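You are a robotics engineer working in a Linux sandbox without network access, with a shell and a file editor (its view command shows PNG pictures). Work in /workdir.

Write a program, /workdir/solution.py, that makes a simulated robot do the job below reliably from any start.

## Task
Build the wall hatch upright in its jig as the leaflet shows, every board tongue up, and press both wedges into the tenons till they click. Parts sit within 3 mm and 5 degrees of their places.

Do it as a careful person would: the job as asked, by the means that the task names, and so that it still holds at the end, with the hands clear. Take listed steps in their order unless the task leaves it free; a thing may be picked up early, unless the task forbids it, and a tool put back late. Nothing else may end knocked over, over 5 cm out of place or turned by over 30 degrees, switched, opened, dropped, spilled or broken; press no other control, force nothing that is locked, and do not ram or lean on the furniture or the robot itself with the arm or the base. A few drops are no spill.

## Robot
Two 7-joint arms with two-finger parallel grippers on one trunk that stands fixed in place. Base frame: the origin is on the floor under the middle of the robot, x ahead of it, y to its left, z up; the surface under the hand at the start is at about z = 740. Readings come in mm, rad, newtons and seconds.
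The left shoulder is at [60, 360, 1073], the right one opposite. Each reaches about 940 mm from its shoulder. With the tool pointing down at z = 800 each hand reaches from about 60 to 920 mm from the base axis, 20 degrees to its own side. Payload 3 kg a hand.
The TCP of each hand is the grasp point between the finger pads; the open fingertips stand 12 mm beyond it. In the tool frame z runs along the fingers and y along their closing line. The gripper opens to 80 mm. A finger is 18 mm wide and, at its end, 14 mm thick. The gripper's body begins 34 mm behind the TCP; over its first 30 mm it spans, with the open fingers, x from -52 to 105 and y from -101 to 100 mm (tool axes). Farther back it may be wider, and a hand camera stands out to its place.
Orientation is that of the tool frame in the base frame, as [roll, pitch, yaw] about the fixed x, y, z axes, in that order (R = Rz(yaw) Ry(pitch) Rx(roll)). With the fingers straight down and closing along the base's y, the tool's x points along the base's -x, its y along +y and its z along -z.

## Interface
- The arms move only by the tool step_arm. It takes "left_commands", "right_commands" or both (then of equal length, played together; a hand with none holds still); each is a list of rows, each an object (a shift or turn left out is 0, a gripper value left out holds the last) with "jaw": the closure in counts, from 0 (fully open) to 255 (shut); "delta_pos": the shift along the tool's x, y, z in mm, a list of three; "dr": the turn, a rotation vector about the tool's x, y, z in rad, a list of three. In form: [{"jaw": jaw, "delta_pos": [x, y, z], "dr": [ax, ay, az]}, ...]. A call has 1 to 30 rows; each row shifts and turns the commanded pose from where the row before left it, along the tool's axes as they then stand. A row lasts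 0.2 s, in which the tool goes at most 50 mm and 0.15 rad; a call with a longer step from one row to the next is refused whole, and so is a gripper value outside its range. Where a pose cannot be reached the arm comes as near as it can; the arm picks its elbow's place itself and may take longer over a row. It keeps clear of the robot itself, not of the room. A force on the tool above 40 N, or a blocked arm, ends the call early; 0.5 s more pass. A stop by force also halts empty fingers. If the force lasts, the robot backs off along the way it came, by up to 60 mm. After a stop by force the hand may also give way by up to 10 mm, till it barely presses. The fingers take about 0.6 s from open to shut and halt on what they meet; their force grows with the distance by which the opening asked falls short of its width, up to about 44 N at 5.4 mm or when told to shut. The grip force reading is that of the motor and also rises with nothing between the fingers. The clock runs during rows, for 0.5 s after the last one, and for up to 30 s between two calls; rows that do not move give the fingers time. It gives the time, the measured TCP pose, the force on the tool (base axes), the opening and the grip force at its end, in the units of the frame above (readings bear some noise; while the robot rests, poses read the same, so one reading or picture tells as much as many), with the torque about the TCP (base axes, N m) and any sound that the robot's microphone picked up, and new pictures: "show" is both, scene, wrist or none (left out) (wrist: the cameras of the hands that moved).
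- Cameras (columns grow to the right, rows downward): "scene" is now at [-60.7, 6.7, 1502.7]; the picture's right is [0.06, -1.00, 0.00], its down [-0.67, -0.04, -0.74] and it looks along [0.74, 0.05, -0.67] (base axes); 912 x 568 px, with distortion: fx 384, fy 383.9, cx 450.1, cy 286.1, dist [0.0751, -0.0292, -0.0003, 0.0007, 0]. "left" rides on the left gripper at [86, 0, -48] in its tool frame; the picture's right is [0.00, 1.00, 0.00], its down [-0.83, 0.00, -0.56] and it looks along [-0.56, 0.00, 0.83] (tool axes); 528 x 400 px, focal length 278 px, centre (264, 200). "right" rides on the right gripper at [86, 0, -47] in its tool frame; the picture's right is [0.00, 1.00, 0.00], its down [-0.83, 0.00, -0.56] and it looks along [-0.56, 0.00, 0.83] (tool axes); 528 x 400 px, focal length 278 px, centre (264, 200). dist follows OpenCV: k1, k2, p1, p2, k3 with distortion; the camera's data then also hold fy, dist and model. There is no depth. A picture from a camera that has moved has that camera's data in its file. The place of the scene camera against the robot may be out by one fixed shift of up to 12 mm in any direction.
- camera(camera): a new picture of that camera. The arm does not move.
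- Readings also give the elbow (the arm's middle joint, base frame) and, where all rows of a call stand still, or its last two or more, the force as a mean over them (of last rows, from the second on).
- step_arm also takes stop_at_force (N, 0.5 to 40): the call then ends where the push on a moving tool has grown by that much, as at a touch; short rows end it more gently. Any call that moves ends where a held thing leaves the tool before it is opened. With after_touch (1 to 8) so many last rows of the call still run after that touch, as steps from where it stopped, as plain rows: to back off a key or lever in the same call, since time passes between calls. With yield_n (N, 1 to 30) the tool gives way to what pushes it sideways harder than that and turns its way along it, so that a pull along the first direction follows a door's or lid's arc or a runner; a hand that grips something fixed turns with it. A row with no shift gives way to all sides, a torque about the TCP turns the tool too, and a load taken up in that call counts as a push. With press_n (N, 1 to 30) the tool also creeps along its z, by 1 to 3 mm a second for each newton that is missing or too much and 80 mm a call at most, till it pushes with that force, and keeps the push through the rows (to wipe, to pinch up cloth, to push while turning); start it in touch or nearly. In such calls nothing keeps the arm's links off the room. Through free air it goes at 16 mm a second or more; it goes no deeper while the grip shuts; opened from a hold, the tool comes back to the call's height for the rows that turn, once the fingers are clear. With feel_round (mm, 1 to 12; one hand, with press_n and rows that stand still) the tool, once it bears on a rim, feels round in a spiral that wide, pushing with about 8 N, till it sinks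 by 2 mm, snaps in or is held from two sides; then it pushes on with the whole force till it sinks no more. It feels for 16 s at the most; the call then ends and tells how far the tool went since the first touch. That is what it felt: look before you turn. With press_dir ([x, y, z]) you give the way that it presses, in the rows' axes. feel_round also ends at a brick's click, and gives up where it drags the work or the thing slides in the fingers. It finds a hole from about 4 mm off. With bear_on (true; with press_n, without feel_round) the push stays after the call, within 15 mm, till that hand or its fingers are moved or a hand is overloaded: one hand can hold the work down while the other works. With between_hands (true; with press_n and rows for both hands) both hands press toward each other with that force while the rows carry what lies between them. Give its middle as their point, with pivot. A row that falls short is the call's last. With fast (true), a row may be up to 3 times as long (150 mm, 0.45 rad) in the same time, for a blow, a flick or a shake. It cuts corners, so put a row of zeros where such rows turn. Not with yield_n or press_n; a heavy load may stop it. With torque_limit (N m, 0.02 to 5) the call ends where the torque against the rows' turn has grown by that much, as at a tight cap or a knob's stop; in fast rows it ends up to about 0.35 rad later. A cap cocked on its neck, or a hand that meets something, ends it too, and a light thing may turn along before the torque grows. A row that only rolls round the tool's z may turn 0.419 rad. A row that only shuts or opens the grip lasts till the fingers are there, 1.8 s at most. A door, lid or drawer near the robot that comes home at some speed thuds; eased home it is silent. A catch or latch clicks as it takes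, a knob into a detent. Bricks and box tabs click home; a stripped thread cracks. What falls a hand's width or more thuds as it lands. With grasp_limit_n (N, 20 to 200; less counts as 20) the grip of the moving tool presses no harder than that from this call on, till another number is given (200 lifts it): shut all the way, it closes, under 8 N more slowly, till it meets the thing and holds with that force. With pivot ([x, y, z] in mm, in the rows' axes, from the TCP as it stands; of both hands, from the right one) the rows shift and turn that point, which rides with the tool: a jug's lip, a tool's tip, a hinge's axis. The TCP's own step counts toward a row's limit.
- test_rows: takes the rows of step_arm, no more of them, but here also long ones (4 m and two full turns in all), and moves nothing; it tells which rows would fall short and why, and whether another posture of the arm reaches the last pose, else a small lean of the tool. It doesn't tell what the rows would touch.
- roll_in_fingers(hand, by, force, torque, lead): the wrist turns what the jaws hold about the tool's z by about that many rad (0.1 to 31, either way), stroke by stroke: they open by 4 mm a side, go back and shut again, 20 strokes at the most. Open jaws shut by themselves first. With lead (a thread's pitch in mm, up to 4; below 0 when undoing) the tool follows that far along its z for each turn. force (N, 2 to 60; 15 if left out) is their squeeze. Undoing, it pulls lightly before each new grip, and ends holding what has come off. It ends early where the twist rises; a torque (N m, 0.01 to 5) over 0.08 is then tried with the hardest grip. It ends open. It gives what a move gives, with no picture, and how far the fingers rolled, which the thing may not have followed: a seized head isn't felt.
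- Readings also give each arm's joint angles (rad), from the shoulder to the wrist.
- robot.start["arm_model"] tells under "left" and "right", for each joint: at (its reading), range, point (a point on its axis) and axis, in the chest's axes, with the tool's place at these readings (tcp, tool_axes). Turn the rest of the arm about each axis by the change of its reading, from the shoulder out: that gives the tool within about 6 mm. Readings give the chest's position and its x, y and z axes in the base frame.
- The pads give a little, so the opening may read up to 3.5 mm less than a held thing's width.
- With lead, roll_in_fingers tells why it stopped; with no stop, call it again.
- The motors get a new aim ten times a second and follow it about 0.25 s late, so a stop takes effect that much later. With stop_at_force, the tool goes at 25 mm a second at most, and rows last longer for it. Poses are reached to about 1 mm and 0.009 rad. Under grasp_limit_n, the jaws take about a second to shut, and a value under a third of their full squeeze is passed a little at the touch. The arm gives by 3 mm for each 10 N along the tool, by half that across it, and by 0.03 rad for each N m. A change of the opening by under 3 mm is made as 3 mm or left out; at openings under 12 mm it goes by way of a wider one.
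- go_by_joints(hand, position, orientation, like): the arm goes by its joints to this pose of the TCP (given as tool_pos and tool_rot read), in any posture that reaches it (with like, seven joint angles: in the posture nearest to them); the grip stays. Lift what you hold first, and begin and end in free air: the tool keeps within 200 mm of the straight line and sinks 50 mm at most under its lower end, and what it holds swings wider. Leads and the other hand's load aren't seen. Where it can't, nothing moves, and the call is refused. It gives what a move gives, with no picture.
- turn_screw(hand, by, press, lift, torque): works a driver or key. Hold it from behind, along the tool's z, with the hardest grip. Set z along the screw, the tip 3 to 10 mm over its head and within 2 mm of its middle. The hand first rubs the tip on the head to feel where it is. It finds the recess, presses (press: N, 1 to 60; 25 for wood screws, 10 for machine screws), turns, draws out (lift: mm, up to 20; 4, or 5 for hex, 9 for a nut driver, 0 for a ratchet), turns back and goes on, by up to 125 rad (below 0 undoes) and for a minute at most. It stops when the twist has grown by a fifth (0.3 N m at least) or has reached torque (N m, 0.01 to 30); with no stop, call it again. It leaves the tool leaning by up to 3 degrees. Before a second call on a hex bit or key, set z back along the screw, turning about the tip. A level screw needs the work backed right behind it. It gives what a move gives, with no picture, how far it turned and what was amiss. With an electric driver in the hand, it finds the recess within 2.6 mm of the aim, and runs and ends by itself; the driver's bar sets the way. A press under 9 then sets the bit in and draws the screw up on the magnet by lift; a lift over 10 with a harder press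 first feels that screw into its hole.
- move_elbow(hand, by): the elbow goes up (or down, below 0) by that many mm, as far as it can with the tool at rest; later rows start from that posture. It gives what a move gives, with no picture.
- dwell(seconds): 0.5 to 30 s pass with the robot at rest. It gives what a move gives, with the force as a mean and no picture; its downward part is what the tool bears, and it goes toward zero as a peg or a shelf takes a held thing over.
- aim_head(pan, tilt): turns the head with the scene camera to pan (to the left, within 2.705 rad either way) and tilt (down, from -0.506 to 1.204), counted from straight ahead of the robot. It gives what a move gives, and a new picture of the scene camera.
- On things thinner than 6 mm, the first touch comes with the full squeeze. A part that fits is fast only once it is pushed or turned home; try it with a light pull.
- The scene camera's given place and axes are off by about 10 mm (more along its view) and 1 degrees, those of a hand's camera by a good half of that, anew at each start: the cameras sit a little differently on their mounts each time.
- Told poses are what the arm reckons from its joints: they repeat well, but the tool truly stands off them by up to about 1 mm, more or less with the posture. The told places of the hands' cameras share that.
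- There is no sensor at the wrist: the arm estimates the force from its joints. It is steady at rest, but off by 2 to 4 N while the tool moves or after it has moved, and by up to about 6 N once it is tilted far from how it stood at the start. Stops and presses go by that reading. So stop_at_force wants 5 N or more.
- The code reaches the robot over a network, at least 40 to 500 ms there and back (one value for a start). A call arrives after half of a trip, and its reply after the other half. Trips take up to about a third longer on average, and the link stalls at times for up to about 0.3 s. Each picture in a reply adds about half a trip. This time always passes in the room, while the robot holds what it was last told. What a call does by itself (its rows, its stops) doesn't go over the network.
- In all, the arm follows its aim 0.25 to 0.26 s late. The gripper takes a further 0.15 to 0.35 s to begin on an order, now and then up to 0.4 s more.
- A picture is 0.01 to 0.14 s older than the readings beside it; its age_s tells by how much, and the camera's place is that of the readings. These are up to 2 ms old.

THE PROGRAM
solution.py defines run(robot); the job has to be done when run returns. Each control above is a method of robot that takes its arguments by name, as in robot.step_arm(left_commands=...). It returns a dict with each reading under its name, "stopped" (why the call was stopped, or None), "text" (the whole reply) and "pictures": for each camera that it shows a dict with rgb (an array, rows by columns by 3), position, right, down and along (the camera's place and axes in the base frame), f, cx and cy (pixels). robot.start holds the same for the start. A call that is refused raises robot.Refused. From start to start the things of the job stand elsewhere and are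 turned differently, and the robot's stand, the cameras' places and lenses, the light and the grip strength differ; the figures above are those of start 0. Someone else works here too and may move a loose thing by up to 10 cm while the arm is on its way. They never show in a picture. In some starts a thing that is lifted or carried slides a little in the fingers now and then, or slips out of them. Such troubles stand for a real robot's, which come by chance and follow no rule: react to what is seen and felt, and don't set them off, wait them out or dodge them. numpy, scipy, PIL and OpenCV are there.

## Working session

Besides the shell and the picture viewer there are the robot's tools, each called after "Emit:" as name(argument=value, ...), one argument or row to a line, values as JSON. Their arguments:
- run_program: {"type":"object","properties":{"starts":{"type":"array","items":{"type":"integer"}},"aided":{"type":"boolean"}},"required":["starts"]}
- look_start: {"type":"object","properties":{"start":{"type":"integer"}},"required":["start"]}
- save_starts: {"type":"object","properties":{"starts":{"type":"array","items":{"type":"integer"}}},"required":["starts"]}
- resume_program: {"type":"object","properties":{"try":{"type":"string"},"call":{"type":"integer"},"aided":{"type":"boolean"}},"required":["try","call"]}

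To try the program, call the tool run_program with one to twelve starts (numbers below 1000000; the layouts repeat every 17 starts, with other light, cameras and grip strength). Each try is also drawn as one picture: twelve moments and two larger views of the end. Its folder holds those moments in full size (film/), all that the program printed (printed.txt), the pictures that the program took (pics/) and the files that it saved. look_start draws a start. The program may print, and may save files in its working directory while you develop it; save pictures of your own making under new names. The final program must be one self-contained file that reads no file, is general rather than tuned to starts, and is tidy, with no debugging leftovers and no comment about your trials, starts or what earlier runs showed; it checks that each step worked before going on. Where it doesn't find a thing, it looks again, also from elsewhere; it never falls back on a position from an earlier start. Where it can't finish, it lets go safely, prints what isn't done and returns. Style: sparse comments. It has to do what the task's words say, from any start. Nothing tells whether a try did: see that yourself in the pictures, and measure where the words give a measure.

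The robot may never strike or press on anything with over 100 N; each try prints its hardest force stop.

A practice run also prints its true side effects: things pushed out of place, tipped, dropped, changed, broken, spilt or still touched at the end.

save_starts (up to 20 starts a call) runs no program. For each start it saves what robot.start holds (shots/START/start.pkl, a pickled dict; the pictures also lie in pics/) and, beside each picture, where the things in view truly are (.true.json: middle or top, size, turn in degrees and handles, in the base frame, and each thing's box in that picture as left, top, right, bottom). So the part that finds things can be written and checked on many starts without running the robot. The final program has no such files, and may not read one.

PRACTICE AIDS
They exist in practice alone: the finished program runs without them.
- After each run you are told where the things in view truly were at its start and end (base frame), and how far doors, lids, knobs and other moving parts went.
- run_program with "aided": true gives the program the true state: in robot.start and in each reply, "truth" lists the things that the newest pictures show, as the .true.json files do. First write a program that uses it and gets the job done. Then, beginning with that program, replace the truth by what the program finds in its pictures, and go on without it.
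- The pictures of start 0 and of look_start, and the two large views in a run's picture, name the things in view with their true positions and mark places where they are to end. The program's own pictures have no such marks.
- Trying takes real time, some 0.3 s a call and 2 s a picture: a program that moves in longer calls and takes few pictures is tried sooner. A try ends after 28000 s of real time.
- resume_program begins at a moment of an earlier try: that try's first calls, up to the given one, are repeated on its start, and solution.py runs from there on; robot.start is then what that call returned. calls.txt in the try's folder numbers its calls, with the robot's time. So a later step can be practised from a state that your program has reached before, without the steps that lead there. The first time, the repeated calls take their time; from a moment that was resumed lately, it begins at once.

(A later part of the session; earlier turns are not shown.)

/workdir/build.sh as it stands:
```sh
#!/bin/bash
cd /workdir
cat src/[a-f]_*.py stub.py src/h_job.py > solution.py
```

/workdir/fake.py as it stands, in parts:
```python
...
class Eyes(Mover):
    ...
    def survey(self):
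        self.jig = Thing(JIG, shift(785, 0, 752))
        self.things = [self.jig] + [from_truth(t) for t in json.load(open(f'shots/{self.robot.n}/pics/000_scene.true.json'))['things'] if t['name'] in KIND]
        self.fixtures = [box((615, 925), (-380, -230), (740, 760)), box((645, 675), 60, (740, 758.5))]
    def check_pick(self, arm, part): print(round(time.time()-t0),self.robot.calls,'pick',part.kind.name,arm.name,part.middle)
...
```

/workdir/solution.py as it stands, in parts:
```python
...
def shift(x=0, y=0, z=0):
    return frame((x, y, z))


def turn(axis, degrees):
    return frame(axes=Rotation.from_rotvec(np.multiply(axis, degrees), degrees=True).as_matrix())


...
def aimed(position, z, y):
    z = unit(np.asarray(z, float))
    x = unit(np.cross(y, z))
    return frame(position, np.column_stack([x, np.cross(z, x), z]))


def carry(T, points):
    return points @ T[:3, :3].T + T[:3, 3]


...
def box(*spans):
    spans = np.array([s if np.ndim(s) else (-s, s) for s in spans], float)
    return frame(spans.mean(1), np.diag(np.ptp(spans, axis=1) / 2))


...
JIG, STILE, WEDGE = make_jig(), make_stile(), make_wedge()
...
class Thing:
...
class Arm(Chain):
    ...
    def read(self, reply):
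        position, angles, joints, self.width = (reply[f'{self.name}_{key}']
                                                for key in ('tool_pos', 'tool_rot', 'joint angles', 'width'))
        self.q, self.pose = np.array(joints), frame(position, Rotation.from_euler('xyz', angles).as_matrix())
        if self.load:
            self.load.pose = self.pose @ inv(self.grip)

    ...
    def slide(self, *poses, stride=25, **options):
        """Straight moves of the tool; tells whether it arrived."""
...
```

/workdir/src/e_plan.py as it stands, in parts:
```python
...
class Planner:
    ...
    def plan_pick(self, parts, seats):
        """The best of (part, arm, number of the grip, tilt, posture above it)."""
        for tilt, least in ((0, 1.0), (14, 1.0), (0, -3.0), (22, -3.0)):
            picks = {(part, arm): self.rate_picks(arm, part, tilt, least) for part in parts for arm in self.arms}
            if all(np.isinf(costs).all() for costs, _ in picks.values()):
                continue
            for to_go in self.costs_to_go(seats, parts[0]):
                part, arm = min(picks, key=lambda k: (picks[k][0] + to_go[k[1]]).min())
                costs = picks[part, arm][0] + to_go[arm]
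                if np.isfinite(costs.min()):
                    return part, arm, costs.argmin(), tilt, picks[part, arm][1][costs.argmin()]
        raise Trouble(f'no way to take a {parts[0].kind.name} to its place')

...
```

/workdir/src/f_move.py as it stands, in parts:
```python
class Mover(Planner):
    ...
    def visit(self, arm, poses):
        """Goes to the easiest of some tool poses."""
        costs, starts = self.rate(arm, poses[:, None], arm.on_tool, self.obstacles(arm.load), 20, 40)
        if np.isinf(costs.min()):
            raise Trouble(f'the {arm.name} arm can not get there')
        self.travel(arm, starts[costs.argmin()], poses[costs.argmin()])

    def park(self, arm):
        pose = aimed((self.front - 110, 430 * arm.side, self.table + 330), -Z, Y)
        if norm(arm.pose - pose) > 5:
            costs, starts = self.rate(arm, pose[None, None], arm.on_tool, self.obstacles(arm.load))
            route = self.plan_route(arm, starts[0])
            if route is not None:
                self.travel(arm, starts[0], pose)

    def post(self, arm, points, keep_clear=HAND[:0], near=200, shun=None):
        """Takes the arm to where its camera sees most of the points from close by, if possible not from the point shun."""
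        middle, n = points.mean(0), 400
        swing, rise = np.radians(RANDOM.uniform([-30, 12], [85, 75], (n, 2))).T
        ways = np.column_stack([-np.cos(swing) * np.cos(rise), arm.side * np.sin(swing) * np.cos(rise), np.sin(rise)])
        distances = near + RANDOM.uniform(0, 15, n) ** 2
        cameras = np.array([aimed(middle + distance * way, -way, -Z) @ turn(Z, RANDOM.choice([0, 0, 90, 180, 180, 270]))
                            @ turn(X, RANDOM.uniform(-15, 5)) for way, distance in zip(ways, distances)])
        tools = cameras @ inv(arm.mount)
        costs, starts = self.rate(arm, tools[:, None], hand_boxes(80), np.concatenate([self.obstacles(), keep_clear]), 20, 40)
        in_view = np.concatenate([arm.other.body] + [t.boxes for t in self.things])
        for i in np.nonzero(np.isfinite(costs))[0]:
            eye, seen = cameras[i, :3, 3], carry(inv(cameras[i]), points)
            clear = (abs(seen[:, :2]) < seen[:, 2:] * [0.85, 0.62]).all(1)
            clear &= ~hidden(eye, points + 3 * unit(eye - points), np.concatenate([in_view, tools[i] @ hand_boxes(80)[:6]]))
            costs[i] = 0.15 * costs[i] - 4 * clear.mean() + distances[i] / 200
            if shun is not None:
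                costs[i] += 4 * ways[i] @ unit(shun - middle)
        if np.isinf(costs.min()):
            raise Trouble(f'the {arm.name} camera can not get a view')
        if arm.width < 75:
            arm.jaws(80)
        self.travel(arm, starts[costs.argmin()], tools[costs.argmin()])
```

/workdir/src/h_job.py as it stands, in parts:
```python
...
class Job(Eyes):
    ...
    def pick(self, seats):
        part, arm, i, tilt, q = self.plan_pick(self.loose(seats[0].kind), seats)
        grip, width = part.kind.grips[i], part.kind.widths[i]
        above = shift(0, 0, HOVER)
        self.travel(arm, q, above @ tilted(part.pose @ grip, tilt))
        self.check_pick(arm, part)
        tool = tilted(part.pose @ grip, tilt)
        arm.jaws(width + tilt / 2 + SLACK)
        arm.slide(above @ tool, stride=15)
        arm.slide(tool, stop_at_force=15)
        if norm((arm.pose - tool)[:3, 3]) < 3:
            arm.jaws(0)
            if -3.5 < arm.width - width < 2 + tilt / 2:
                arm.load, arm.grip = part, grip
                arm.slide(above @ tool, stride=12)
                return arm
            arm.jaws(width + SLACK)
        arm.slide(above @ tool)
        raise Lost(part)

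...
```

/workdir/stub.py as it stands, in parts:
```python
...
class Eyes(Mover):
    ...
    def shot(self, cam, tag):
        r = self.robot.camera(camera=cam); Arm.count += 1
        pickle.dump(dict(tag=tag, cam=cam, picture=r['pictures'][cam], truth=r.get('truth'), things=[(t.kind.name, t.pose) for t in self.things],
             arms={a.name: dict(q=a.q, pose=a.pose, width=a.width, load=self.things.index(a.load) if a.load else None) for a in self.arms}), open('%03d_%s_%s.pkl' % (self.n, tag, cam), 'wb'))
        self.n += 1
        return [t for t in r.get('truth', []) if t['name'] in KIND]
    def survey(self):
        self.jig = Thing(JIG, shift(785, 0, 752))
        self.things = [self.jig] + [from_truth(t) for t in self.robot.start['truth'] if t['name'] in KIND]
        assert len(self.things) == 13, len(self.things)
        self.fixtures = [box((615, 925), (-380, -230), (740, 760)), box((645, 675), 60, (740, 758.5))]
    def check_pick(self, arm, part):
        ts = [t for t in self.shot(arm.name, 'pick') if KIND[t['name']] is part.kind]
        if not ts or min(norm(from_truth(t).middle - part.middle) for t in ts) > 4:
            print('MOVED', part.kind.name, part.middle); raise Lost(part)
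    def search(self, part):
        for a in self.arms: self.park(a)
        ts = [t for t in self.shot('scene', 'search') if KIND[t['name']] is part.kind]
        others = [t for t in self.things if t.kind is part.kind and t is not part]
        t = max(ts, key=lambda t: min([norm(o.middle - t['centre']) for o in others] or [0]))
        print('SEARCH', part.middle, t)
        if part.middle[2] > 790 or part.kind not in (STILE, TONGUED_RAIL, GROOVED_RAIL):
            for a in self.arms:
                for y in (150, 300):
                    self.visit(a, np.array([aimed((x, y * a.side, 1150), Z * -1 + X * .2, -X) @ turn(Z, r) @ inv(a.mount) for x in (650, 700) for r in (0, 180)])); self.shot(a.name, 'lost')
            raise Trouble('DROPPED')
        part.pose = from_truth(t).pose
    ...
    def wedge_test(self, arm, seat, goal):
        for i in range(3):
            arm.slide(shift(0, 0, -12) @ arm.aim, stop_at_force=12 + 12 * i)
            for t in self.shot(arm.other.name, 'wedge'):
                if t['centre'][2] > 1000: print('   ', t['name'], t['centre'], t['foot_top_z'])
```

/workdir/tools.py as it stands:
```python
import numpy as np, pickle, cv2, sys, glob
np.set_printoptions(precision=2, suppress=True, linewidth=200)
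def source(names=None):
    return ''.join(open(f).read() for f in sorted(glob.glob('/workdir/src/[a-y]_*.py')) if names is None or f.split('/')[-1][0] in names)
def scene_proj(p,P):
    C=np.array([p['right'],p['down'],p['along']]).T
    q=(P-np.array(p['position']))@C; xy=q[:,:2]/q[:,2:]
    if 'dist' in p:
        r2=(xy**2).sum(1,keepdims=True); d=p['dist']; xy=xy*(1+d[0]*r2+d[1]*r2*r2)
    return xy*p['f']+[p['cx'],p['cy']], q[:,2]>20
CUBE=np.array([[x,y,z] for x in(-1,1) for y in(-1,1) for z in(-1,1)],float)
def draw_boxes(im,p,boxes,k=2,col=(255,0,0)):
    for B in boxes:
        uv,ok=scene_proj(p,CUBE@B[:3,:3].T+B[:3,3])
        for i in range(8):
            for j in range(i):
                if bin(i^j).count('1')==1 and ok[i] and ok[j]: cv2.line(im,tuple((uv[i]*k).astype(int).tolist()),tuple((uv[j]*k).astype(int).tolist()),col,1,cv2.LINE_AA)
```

View /workdir/v/b.png

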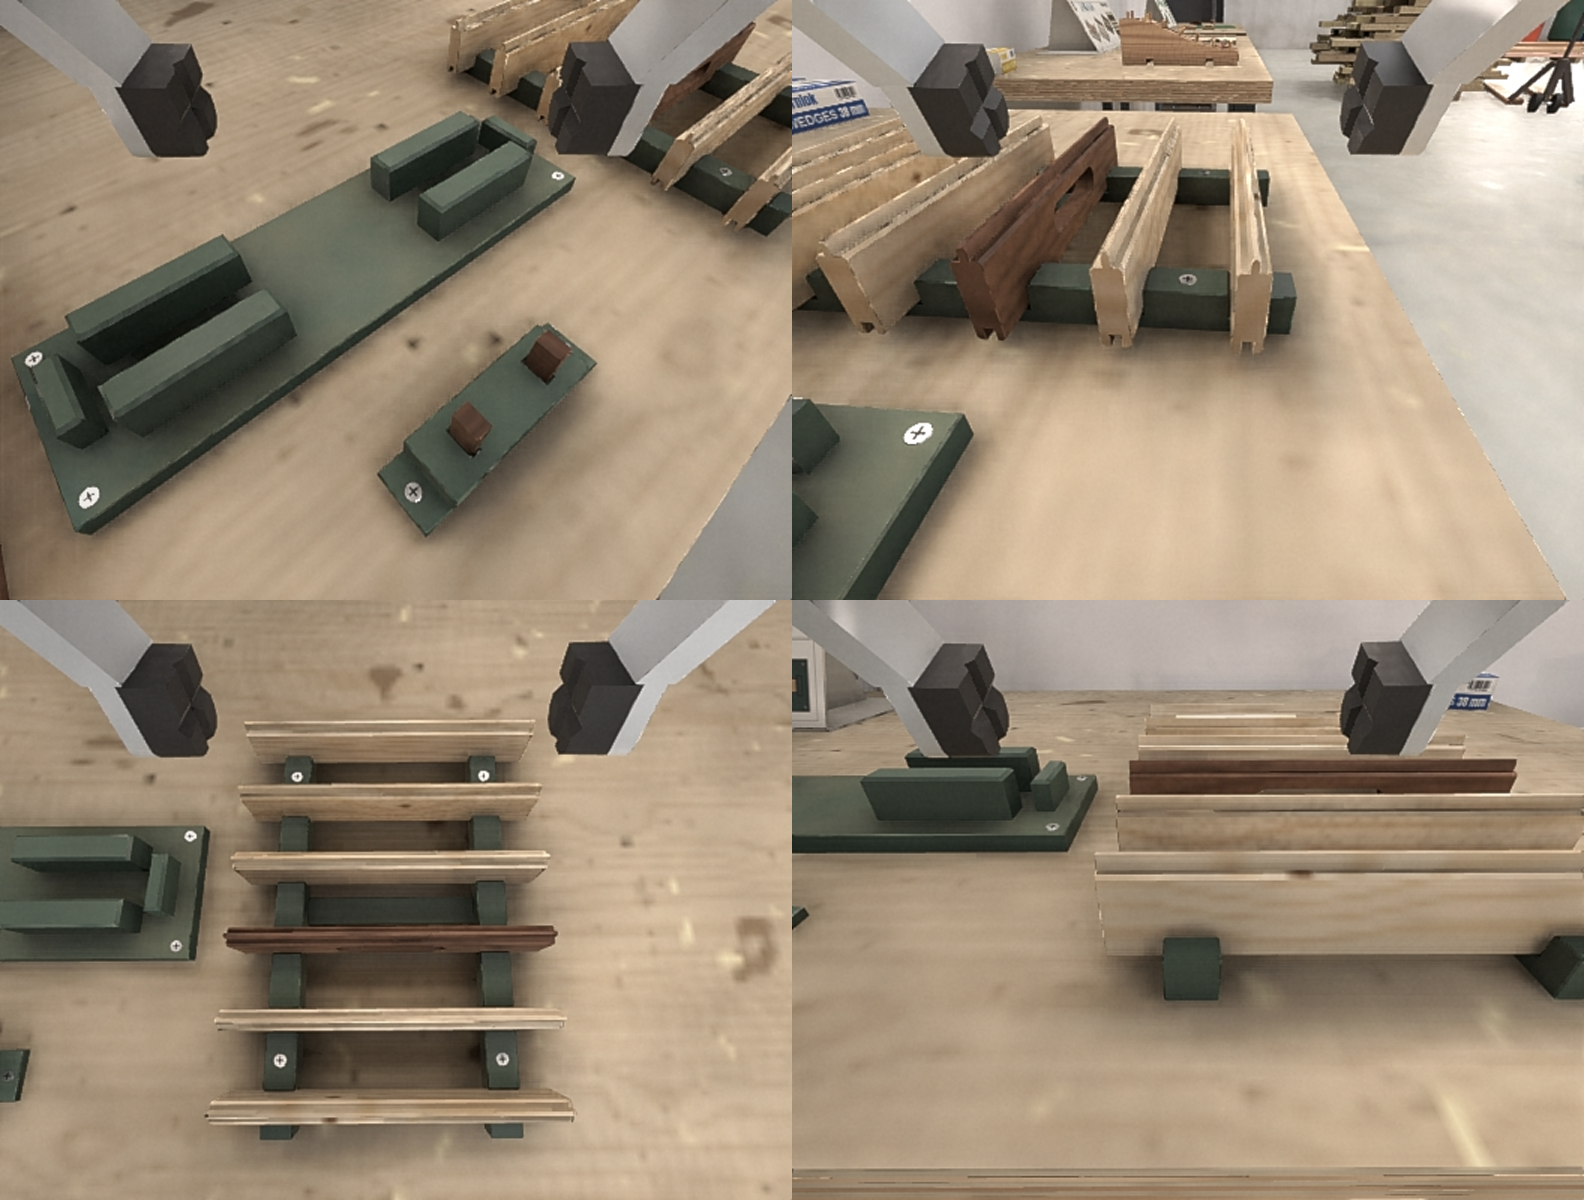

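```bash
cd /workdir && sed -i 's/box((615, 925), (-380, -230), (740, 760))/box((625, 915), (-381, -359), (740, 758)), box((625, 915), (-251, -229), (740, 758))/' stub.py fake.py && sed -i 's/for tilt, least in ((0, 1.0), (14, 1.0), (0, -3.0), (22, -3.0))/for tilt, least in ((0, 1.0), (7, 1.0), (11, 1.0), (15, 1.0), (0, -3.0), (22, -3.0))/' src/e_plan.py && sed -i "s/grip, width = part.kind.grips\[i\], part.kind.widths\[i\]/grip, width = part.kind.grips[i], part.kind.widths[i]; print('PICK', part.kind.name, arm.name, tilt, grip[:3, 3], grip[:3, 2])/" src/h_job.py && time python fake.py 1 2>&1 | tail -22; ./build.sh
```

```text
  insert board 4 fall 0 short -3.0 [0.0, 0.0, 0.0]
PICK slotted board right 0 [ 0. 12. 27.] [ 0.   -0.34 -0.94]
18 142 pick slotted board right [ 745. -305.  766.]
18 155    measure right [ 745.  -12. 1035.] [ 0.    0.34 -0.94] [-0.    0.94  0.34] cam [ 651.51  164.71 1107.87]
  insert board 5 fall 0 short -3.0 [0.0, 0.0, 0.0]
PICK pale board right 11 [  0. -25.  27.] [ 0.    0.17 -0.98]
19 162 pick pale board right [ 895. -305.  766.]
20 171    measure right [ 745.  -25. 1035.] [ 0.    0.17 -0.98] [-0.    0.98  0.17] cam [ 701.53  195.38 1118.2 ]
  insert board 6 fall 0 short -3.0 [0.0, 0.0, 0.0]
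PICK grooved rail left 0 [ 0. 50. 23.] [ 0.   -0.17 -0.98]
20 177 pick grooved rail left [827. 440. 757.]
24 190    measure left [ 785.   50. 1078.] [ 0.   -0.17 -0.98] [ 0.    0.98 -0.17] cam [ 662.31 -193.61 1097.94]
  insert top rail fall 0 short -3.0 [0.0, 0.0, 0.0]
PICK wedge left 0 [ 0.  0. 38.] [ 0.   -0.17 -0.98]
25 199 pick wedge left [660.  25. 765.]
27 211    measure left [ 785.  116. 1093.] [ 0.   -0.17 -0.98] [ 0.    0.98 -0.17] cam [ 745.58  -54.38 1133.52]
  insert left wedge fall 0 short -3.0 [0.0, 0.0, 0.0]
PICK wedge right 0 [ 0.  0. 38.] [ 0.    0.17 -0.98]
27 219 pick wedge right [660. -25. 765.]
28 230    measure right [ 785. -116. 1093.] [ 0.    0.17 -0.98] [ 0.   -0.98 -0.17] cam [ 697.63   91.06 1123.3 ]
  insert right wedge fall 0 short -3.0 [0.0, 0.0, 0.0]
done 1 239 28.498261213302612
real	0m28.888s
user	0m35.217s
sys	0m0.628s
```

Emit:
run_program(
  starts=[1],
  aided=true,
)

```text
start 1: the program ran to its end; ended at 487 s after 301 calls; force stops 0; side effects: none; picture: runs/012_start1/film.png
truly, at the start (base frame, mm): tongued rail middle [824.0, 213.0, 760.0], turned -3.0 degrees; grooved rail middle [827.0, 440.0, 757.0], turned -16.0 degrees; grooved stile middle [752.0, 277.0, 753.0], turned -90.0 degrees; grooved stile middle [781.0, 338.0, 753.0], turned -86.0 degrees; pale hatch board middle [645.0, -305.0, 769.0], turned -90.0 degrees; pale hatch board middle [695.0, -305.0, 769.0], turned -90.0 degrees; pale hatch board middle [795.0, -305.0, 769.0], turned -90.0 degrees; pale hatch board middle [845.0, -305.0, 769.0], turned -90.0 degrees; slotted hatch board middle [745.0, -305.0, 769.0], turned -90.0 degrees; pale hatch board middle [895.0, -305.0, 769.0], turned -90.0 degrees; tenon wedge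 middle [660.0, 25.0, 765.0], turned -90.0 degrees; tenon wedge middle [660.0, -25.0, 765.0], turned -90.0 degrees
truly, at the end (base frame, mm): tongued rail middle [785.0, 0.0, 772.0], turned -90.0 degrees; grooved rail middle [785.0, 0.0, 1020.0], turned -90.0 degrees; grooved stile middle [785.0, 112.0, 896.0], turned -90.0 degrees; grooved stile middle [785.0, -112.0, 896.0], turned 90.0 degrees; pale hatch board middle [785.0, 0.0, 843.0], turned 90.0 degrees; pale hatch board middle [785.0, 1.0, 807.0], turned 90.0 degrees; pale hatch board middle [786.0, -1.0, 879.0], turned 90.0 degrees; pale hatch board middle [786.0, 0.0, 915.0], turned -90.0 degrees; slotted hatch board middle [785.0, 0.0, 951.0], turned 90.0 degrees; pale hatch board middle [785.0, -1.0, 987.0], turned -90.0 degrees; tenon wedge middle [785.0, 116.0, 1036.0], turned -90.0 degrees; tenon wedge middle [785.0, -116.0, 1036.0], turned -90.0 degrees
.2  -10.1 1141.1] [-0.  -0.5  0.7] w 79.7 [-1.7, 1.3, -1.2] [ 0.2   0.59  0.25  1.26  0.64  0.95 -1.31] dq 0.03 
   held [ 784.83 -115.19 1073.5 ] [785.0, -115.0, 1073.0] -90.0 0
286 467.4 r s [ 784.5 -116.4 1093.7] [-0.5 -0.4  0.7] w 12.6 [1.9, -0.9, 0.6] [ 0.23  0.75  0.09  0.92  0.11  1.42 -1.28]  
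287 468.7 r s [ 784.8 -115.9 1079.5] [-0.2  0.1  0.5] w 12.6 [1.7, -1.1, 0.9] [ 0.23  0.74  0.09  0.97  0.11  1.38 -1.29]  
288 470.6 r s [ 785.2 -116.2 1056.3] [ 0.2 -0.2  4.3] w 12.6 [0.2, -1.0, 4.9] [ 0.23  0.73  0.09  1.04  0.11  1.31 -1.3 ]  
  insert right wedge fall 0 short 1.3 [0.2, -1.0, 4.9]
289 471.9 r s [ 785.3 -116.2 1054.1] [ 0.3 -0.2 14.1] w 12.8 [0.9, -0.6, -0.4] [ 0.23  0.73  0.1   1.06  0.11  1.3  -1.3 ]  {'heard': 'snap', 'stopped in row 2 (right hand)': "the force on the tool changed by as much as was asked; the commanded pose now lies on the row's line, as far along as 
    grooved rail [786.0, 0.0, 1020.0] [1003.0, 1037.0]
    tenon wedge [786.0, 116.0, 1036.0] [1017.0, 1055.0]
    tenon wedge [785.0, -116.0, 1036.0] [1017.0, 1055.0]
291 473.5 r s [ 785.8 -116.3 1054. ] [ 0.5 -0.1 11.9] w 12.8 [0.4, -1.4, 14.7] [ 0.23  0.72  0.1   1.07  0.11  1.28 -1.3 ]  
    grooved rail [786.0, 0.0, 1020.0] [1003.0, 1037.0]
    tenon wedge [786.0, 116.0, 1036.0] [1017.0, 1055.0]
    tenon wedge [786.0, -116.0, 1036.0] [1017.0, 1055.0]
293 474.9 r s [ 785.4 -116.3 1051.1] [ 0.1 -0.1 21. ] w 12.6 [0.3, -1.2, 28.0] [ 0.23  0.72  0.1   1.08  0.11  1.27 -1.3 ]  
    grooved rail [786.0, 0.0, 1020.0] [1003.0, 1037.0]
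    tenon wedge [786.0, 116.0, 1036.0] [1017.0, 1055.0]
    tenon wedge [786.0, -116.0, 1036.0] [1017.0, 1055.0]
295 477.3 r s [ 785.9 -116.4 1051.4] [ 0.6 -0.2 21.3] w 24.7 [1.9, -1.1, 0.3] [ 0.22  0.73  0.1   1.07  0.11  1.28 -1.3 ]  
296 478.5 r s [ 785.5 -116.4 1079.8] [ 0.2 -0.2  0.8] w 24.7 [0.9, -0.9, -0.2] [ 0.22  0.73  0.1   1.    0.1   1.35 -1.29]  
   SEATED right wedge [785.0, -116.0, 1036.0] -90.0 0 [1017.0, 1055.0]
298 480.4 l J [ 678.6  232.1 1119.6] [-0.7  0.1  0.9] w 79.7 [-1.2, 1.2, -0.5] [ 0.15  0.12 -0.    1.85  0.3   0.99 -0.72] dq 0.07 
299 482.3 l J [ 489.9  430.1 1069.9] [-0.1  0.1 -0.1] w 79.7 [-1.6, 0.4, 0.2] [-0.04 -0.34 -0.12  2.43 -0.04  1.04 -0.13] dq 0.01 
300 485.1 r J [ 684.3 -301.2 1112.9] [ 0.4  0.3 -0.1] w 24.7 [1.7, -1.2, 0.4] [ 0.11  0.2  -0.02  1.72  0.03  1.2  -0.71] dq 0.02 
301 487.0 r J [ 489.5 -429.2 1070.3] [-0.5  0.8  0.3] w 24.7 [2.7, -0.8, 0.3] [-0.03 -0.34 -0.12  2.43 -0.05  1.05 -0.12] dq 0.01
```

```bash
cd /workdir && grep -v ' J \[' runs/012_start1/printed.txt | sed -E 's/\[ ?-?[0-9]\.[0-9 ]+( +-?[0-9]\.[0-9 ]*){6}\]//' | grep -B1 -E 'insert|held|SEATED|PICK|heard|stopped|reach' | grep -v '^--' | cut -c1-170 | head -120
```

```text
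PICK tongued rail left 0 [ 0. 25. 23.] [ 0.   -0.17 -0.98]
8 12.2 l s [799.  214.3 817.1] [-0.  -0.  -0.9] w 25.7 [0.3, 0.9, -1.9]   
   held [785.22   0.   810.79] [786.0, 0.0, 814.0] -90.0 0
16 25.0 l s [784.7  24.8 803. ] [-0.3 -0.2  0. ] w 25.7 [-1.6, 2.3, 0.7]   
17 26.4 l s [785.4  25.1 799.3] [ 0.4  0.1 27.3] w 25.9 [-1.2, 1.4, -0.7]   {'stopped in row 2 (left hand)': "the force on the tool changed by as much as was asked; the c
  insert bottom rail fall 0 short 24.3 [-1.2, 1.4, -0.7]
18 27.4 l s [784.   25.  801.7] [-1.   0.  -1.3] w 25.7 [-1.4, -0.7, -2.6]   
   held [783.96   0.01 795.66] [785.0, 0.0, 799.0] -90.0 0
22 30.8 l s [784.8  24.7 774.7] [-0.2 -0.3  2.7] w 25.7 [-7.0, 3.4, 6.6]   
  insert bottom rail fall 0 short -0.3 [-7.0, 3.4, 6.6]
24 33.5 l s [784.3  24.6 801.5] [-0.7 -0.4 -1.5] w 37.8 [-1.8, 1.9, -1.3]   
   SEATED bottom rail [785.0, 0.0, 772.0] -90.0 0 [752.0, 791.0]
PICK stile left 0 [  2.5   0.  108.5] [-1.  0.  0.]
33 47.5 l s [749.7 277.  810.8] [-0.3  0.   0.3] w 33.8 [-2.8, 0.4, -2.6]   
   held [784.6  112.51 942.39] [786.0, 113.0, 944.0] -90.0 0
42 62.7 l s [782.7 111.7 895.1] [ 0.2 -0.3  3.6] w 33.8 [-3.6, 2.0, 8.0]   
  insert left stile fall 0 short 0.6 [-3.6, 2.0, 8.0]
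44 65.9 l s [737.2 111.9 891.3] [-0.3 -0.1 -0.2] w 45.7 [-1.4, 0.7, -0.1]   
   SEATED left stile [786.0, 112.0, 897.0] -90.0 0 [756.0, 1037.0]
PICK stile left 0 [  9.    0.  108.5] [-1.  0.  0.]
55 84.7 l s [779.3 338.2 816.6] [ 0.3  0.3 -0.4] w 33.7 [-1.5, -0.8, -1.5]   
   held [698.79 -65.96 977.58] [699.0, -67.0, 977.0] 154.0 98
75 119.8 l s [ 489.7  430.6 1069.7] [-0.3  0.6 -0.3] w 79.6 [-1.1, 0.8, 0.0]   
   held [ 785.16 -112.31  942.4 ] [785.0, -112.0, 943.0] 90.0 1
82 129.8 r s [ 785.2 -116.1 1021.6] [-0.1 -0.3  5.3] w 13.9 [1.4, -0.8, 6.7]   
  insert right stile fall 0 short 2.3 [1.4, -0.8, 6.7]
84 132.7 r s [ 785.1 -116.1 1053.3] [-0.2 -0.3 -0. ] w 25.9 [1.0, -0.3, -1.1]   
   SEATED right stile [785.0, -112.0, 897.0] 90.0 0 [756.0, 1037.0]
PICK pale board right 0 [ 0.  0. 27.] [ 0.   -0.26 -0.97]
96 153.6 r s [ 694.7 -304.9  829.7] [-0.3  0.1 -0.3] w 11.7 [1.9, 0.6, -3.5]   
   held [ 745.13   -0.2  1026.  ] [745.0, 0.0, 1029.0] 90.0 0
106 176.9 r s [785.2  -0.5 852.2] [ 0.2 -0.5 -0.8] w 11.5 [2.1, -0.4, 1.1]   
  insert board 1 fall 40 short 39.2 [2.1, -0.4, 1.1]
108 180.5 r s [ 784.8   -0.1 1033.9] [-0.2 -0.1 -0.1] w 23.6 [1.2, -0.5, -0.2]   
   SEATED board 1 [785.0, 1.0, 807.0] 90.0 0 [786.0, 827.0]
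PICK pale board right 0 [ 0.  6. 27.] [ 0.   -0.26 -0.97]
118 197.3 r s [ 645.3 -299.2  829.8] [ 0.3 -0.2 -0.2] w 11.5 [2.5, 0.5, -2.3]   
   held [ 744.7   -0.4 1025.6] [745.0, -1.0, 1028.0] 90.0 0
128 220.7 r s [784.7  -5.6 868.6] [-0.3  0.4 -0.4] w 11.5 [1.5, -1.1, 0.2]   
  insert board 2 fall 20 short 19.6 [1.5, -1.1, 0.2]
130 224.1 r s [ 784.3   -6.2 1034.1] [-0.7 -0.2  0.1] w 23.6 [1.8, -0.9, 0.1]   
   SEATED board 2 [785.0, 0.0, 843.0] 90.0 0 [822.0, 863.0]
PICK pale board right 0 [ 0.  6. 27.] [ 0.   -0.26 -0.97]
140 240.7 r s [ 794.5 -299.2  829.9] [-0.5 -0.2 -0.1] w 11.5 [1.2, 0.0, -2.2]   
   held [ 744.95    0.   1025.8 ] [745.0, 0.0, 1028.0] 90.0 0
151 264.7 r s [785.2  -6.2 885.2] [ 0.2 -0.2  3.2] w 11.5 [0.4, -1.1, 6.3]   
  insert board 3 fall 0 short 0.2 [0.4, -1.1, 6.3]
153 268.6 r s [ 785.    -6.3 1034.5] [ 0.  -0.3  0.5] w 23.6 [1.8, -0.4, -0.4]   
   SEATED board 3 [785.0, -1.0, 879.0] 90.0 0 [858.0, 899.0]
PICK pale board right 0 [ 0. -6. 27.] [ 0.    0.34 -0.94]
162 280.6 r s [ 844.9 -310.5  830.2] [-0.1  0.5  0.2] w 11.7 [1.8, -1.6, -0.7]   
   held [ 744.69   -0.02 1025.99] [745.0, 0.0, 1029.0] -90.0 0
170 294.6 r s [785.4  -5.5 920.8] [0.4 0.5 2.8] w 11.5 [1.0, -2.5, 5.0]   
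  insert board 4 fall 0 short -0.2 [1.0, -2.5, 5.0]
172 298.1 r s [ 784.9   -6.1 1034. ] [-0.1 -0.1  0. ] w 23.6 [2.2, -1.4, 0.0]   
   SEATED board 4 [785.0, 0.0, 915.0] -90.0 0 [894.0, 935.0]
PICK slotted board right 0 [ 0. 12. 27.] [ 0.   -0.34 -0.94]
182 314.0 r s [ 744.9 -293.1  829.7] [-0.1 -0.1 -0.3] w 11.5 [1.0, -0.1, -3.0]   
   held [ 744.8   -0.4 1026.4] [745.0, -1.0, 1029.0] 90.0 0
192 330.7 r s [785.5 -11.7 956.9] [0.5 0.3 2.9] w 11.5 [1.0, -0.3, 4.6]   
  insert board 5 fall 0 short -0.1 [1.0, -0.3, 4.6]
194 333.9 r s [ 784.7  -12.7 1033.7] [-0.3 -0.7 -0.3] w 23.6 [1.0, -0.8, 0.2]   
   SEATED board 5 [785.0, 0.0, 951.0] 90.0 0 [930.0, 971.0]
PICK pale board right 11 [  0. -25.  27.] [ 0.    0.17 -0.98]
203 345.6 r s [ 895.  -329.4  830.3] [0.  0.6 0.3] w 11.5 [1.1, -0.1, -0.9]   
   held [ 744.6    -0.21 1025.56] [745.0, -1.0, 1029.0] -90.0 0
212 359.2 r s [784.8 -25.3 991.8] [-0.2 -0.3  1.8] w 11.5 [1.6, -0.6, 3.1]   
  insert board 6 fall 0 short -1.2 [1.6, -0.6, 3.1]
214 361.6 r s [ 784.8  -25.2 1034. ] [-0.2 -0.2  0. ] w 23.6 [0.3, -1.4, -1.0]   
   SEATED board 6 [785.0, -1.0, 987.0] -90.0 0 [966.0, 1007.0]
PICK grooved rail left 0 [ 0. 50. 23.] [ 0.   -0.17 -0.98]
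229 387.8 r s [ 490.2 -430.  1069.8] [ 0.2  0.  -0.2] w 79.6 [1.0, 0.1, -0.5]   
   held [ 785.13   -0.   1072.12] [785.0, 0.0, 1072.0] -90.0 0
235 395.5 l s [ 784.6   50.2 1026.1] [-0.4  0.2  3.1] w 25.7 [-2.4, 1.8, 4.1]   
  insert top rail fall 0 short 0.1 [-2.4, 1.8, 4.1]
237 398.3 l s [ 784.8   50.5 1063.9] [-0.2  0.5 -0.1] w 37.8 [-2.3, 1.0, -1.2]   
   SEATED top rail [785.0, 0.0, 1020.0] -90.0 0 [1003.0, 1037.0]
PICK wedge left 0 [ 0.  0. 38.] [ 0.   -0.17 -0.98]
249 416.8 l s [659.4  24.7 838.5] [-0.6 -0.3 -0.5] w 12.6 [-1.3, 1.0, -1.8]   
   held [ 785.01  115.05 1073.8 ] [785.0, 115.0, 1075.0] -90.0 0
260 434.9 l s [ 785.2  116.  1055.3] [0.2 0.  3.3] w 12.6 [-1.3, 1.4, 6.4]   
  insert left wedge fall 0 short 0.3 [-1.3, 1.4, 6.4]
261 436.2 l s [ 786.2  116.1 1053.9] [ 1.2  0.1 13.9] w 12.6 [-2.5, 0.9, 0.4]   {'heard': 'snap', 'stopped in row 2 (left hand)': "the force on the tool changed by as muc
268 442.6 l s [ 785.8  115.9 1079.6] [-0.4 -0.2  0.6] w 24.7 [-1.8, 0.6, -1.5]   
   SEATED left wedge [785.0, 116.0, 1036.0] -90.0 0 [1017.0, 1055.0]
PICK wedge right 0 [ 0.  0. 38.] [ 0.    0.17 -0.98]
282 463.7 l s [ 785.5  116.2 1079.7] [-0.7  0.1  0.7] w 79.7 [-2.1, 1.3, -1.2]   
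   held [ 784.83 -115.19 1073.5 ] [785.0, -115.0, 1073.0] -90.0 0
288 470.6 r s [ 785.2 -116.2 1056.3] [ 0.2 -0.2  4.3] w 12.6 [0.2, -1.0, 4.9]   
  insert right wedge fall 0 short 1.3 [0.2, -1.0, 4.9]
289 471.9 r s [ 785.3 -116.2 1054.1] [ 0.3 -0.2 14.1] w 12.8 [0.9, -0.6, -0.4]   {'heard': 'snap', 'stopped in row 2 (right hand)': "the force on the tool changed by as m
296 478.5 r s [ 785.5 -116.4 1079.8] [ 0.2 -0.2  0.8] w 24.7 [0.9, -0.9, -0.2]   
   SEATED right wedge [785.0, -116.0, 1036.0] -90.0 0 [1017.0, 1055.0]
```

View /workdir/runs/012_start1/film.png

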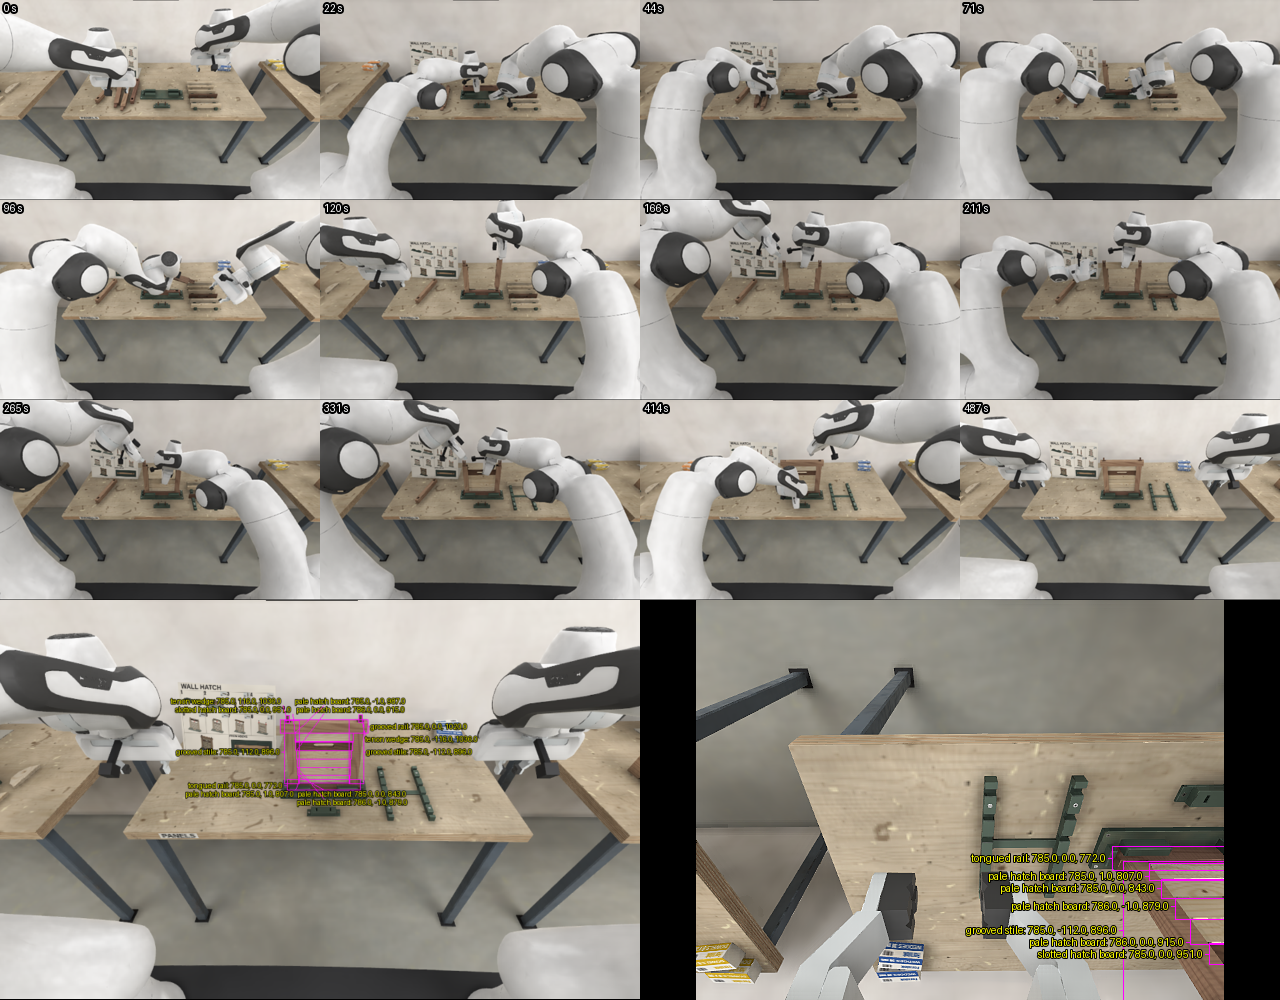

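```bash
cd /workdir && python - <<'EOF'
s=open('src/f_move.py').read()
s=s.replace("    def post(","""    def face(self, arm, target, swing, rise, distance, rolls=(0, 180)):
        \"\"\"Aims the arm's camera at a point; swing counts from the robot's side of it toward the arm's side.\"\"\"
        way = carry(turn(Z, -swing * arm.side) @ turn(Y, rise), -X)
        self.visit(arm, np.array([aimed(target + distance * way, -way, -Z) @ turn(Z, roll) @ inv(arm.mount) for roll in rolls]))

    def post(""")
open('src/f_move.py','w').write(s)
s=open('stub.py').read()
s=s.replace("""        self.jig = Thing(JIG, shift(785, 0, 752))
""","""        self.jig = Thing(JIG, shift(785, 0, 752))
        self.fixtures = [box((self.front, 1300), 900, (self.table, self.table + 60))]
        for a in self.arms: self.park(a)
        self.shot('scene', 'survey')
        c = self.jig.middle
        for a in self.arms:
            for v in ((0, 80, 330, (0,)), (55, 42, 320, (0,)), (0, 55, 300, (180,)), (0, 75, 300, (90, 270)), (-25, 45, 300, (0,))):
                try: self.face(a, c, *v); self.shot(a.name, 'calib')
                except Trouble as t: print(v, t)
            for y, v in ((230, (0, 80, 400, (0,))), (380, (0, 80, 400, (0,))), (320, (-35, 55, 400, (0,))), (320, (45, 55, 400, (0,)))):
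                try: self.face(a, c + Y * y * a.side, *v); self.shot(a.name, 'over')
                except Trouble as t: print(v, t)
            if a.side > 0:
                self.face(a, np.array([1110, 390, 870.]), 0, 25, 300, (0,)); self.shot(a.name, 'leaflet')
            self.park(a)
""")
s=s.replace("""            for a in self.arms:
                for y in (150, 300):
                    self.visit(a, np.array([aimed((x, y * a.side, 1150), Z * -1 + X * .2, -X) @ turn(Z, r) @ inv(a.mount) for x in (650, 700) for r in (0, 180)])); self.shot(a.name, 'lost')
""","""            for a in self.arms:
                for y, v in ((100, (20, 65, 420, (0,))), (230, (0, 80, 400, (0,))), (380, (0, 80, 400, (0,))), (320, (-35, 55, 400, (0,))), (320, (45, 55, 400, (0,))), (0, (40, 45, 400, (0,)))):
                    try: self.face(a, self.jig.middle + Y * y * a.side, *v); self.shot(a.name, 'lost')
                    except Trouble as t: print(v, t)
                self.park(a)
""")
s=s.replace("""        for i in range(3):
            arm.slide(shift(0, 0, -12) @ arm.aim, stop_at_force=12 + 12 * i)
            for t in self.shot(arm.other.name, 'wedge'):
                if t['centre'][2] > 1000: print('   ', t['name'], t['centre'], t['foot_top_z'])
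""","""        arm.slide(shift(0, 0, -12) @ arm.aim, stop_at_force=25)
""")
s=s.replace("""        for a in self.arms:
            ts = self.shot(a.name, 'measure')
        for t in ts:""","""        ts = self.shot(arm.name, 'measure') + self.shot(arm.other.name, 'measure')
        for t in {str(t['centre']): t for t in ts}.values():""")
open('stub.py','w').write(s)
EOF
./build.sh; python -c "import ast;ast.parse(open('solution.py').read())"
```

```text
(no output)
```

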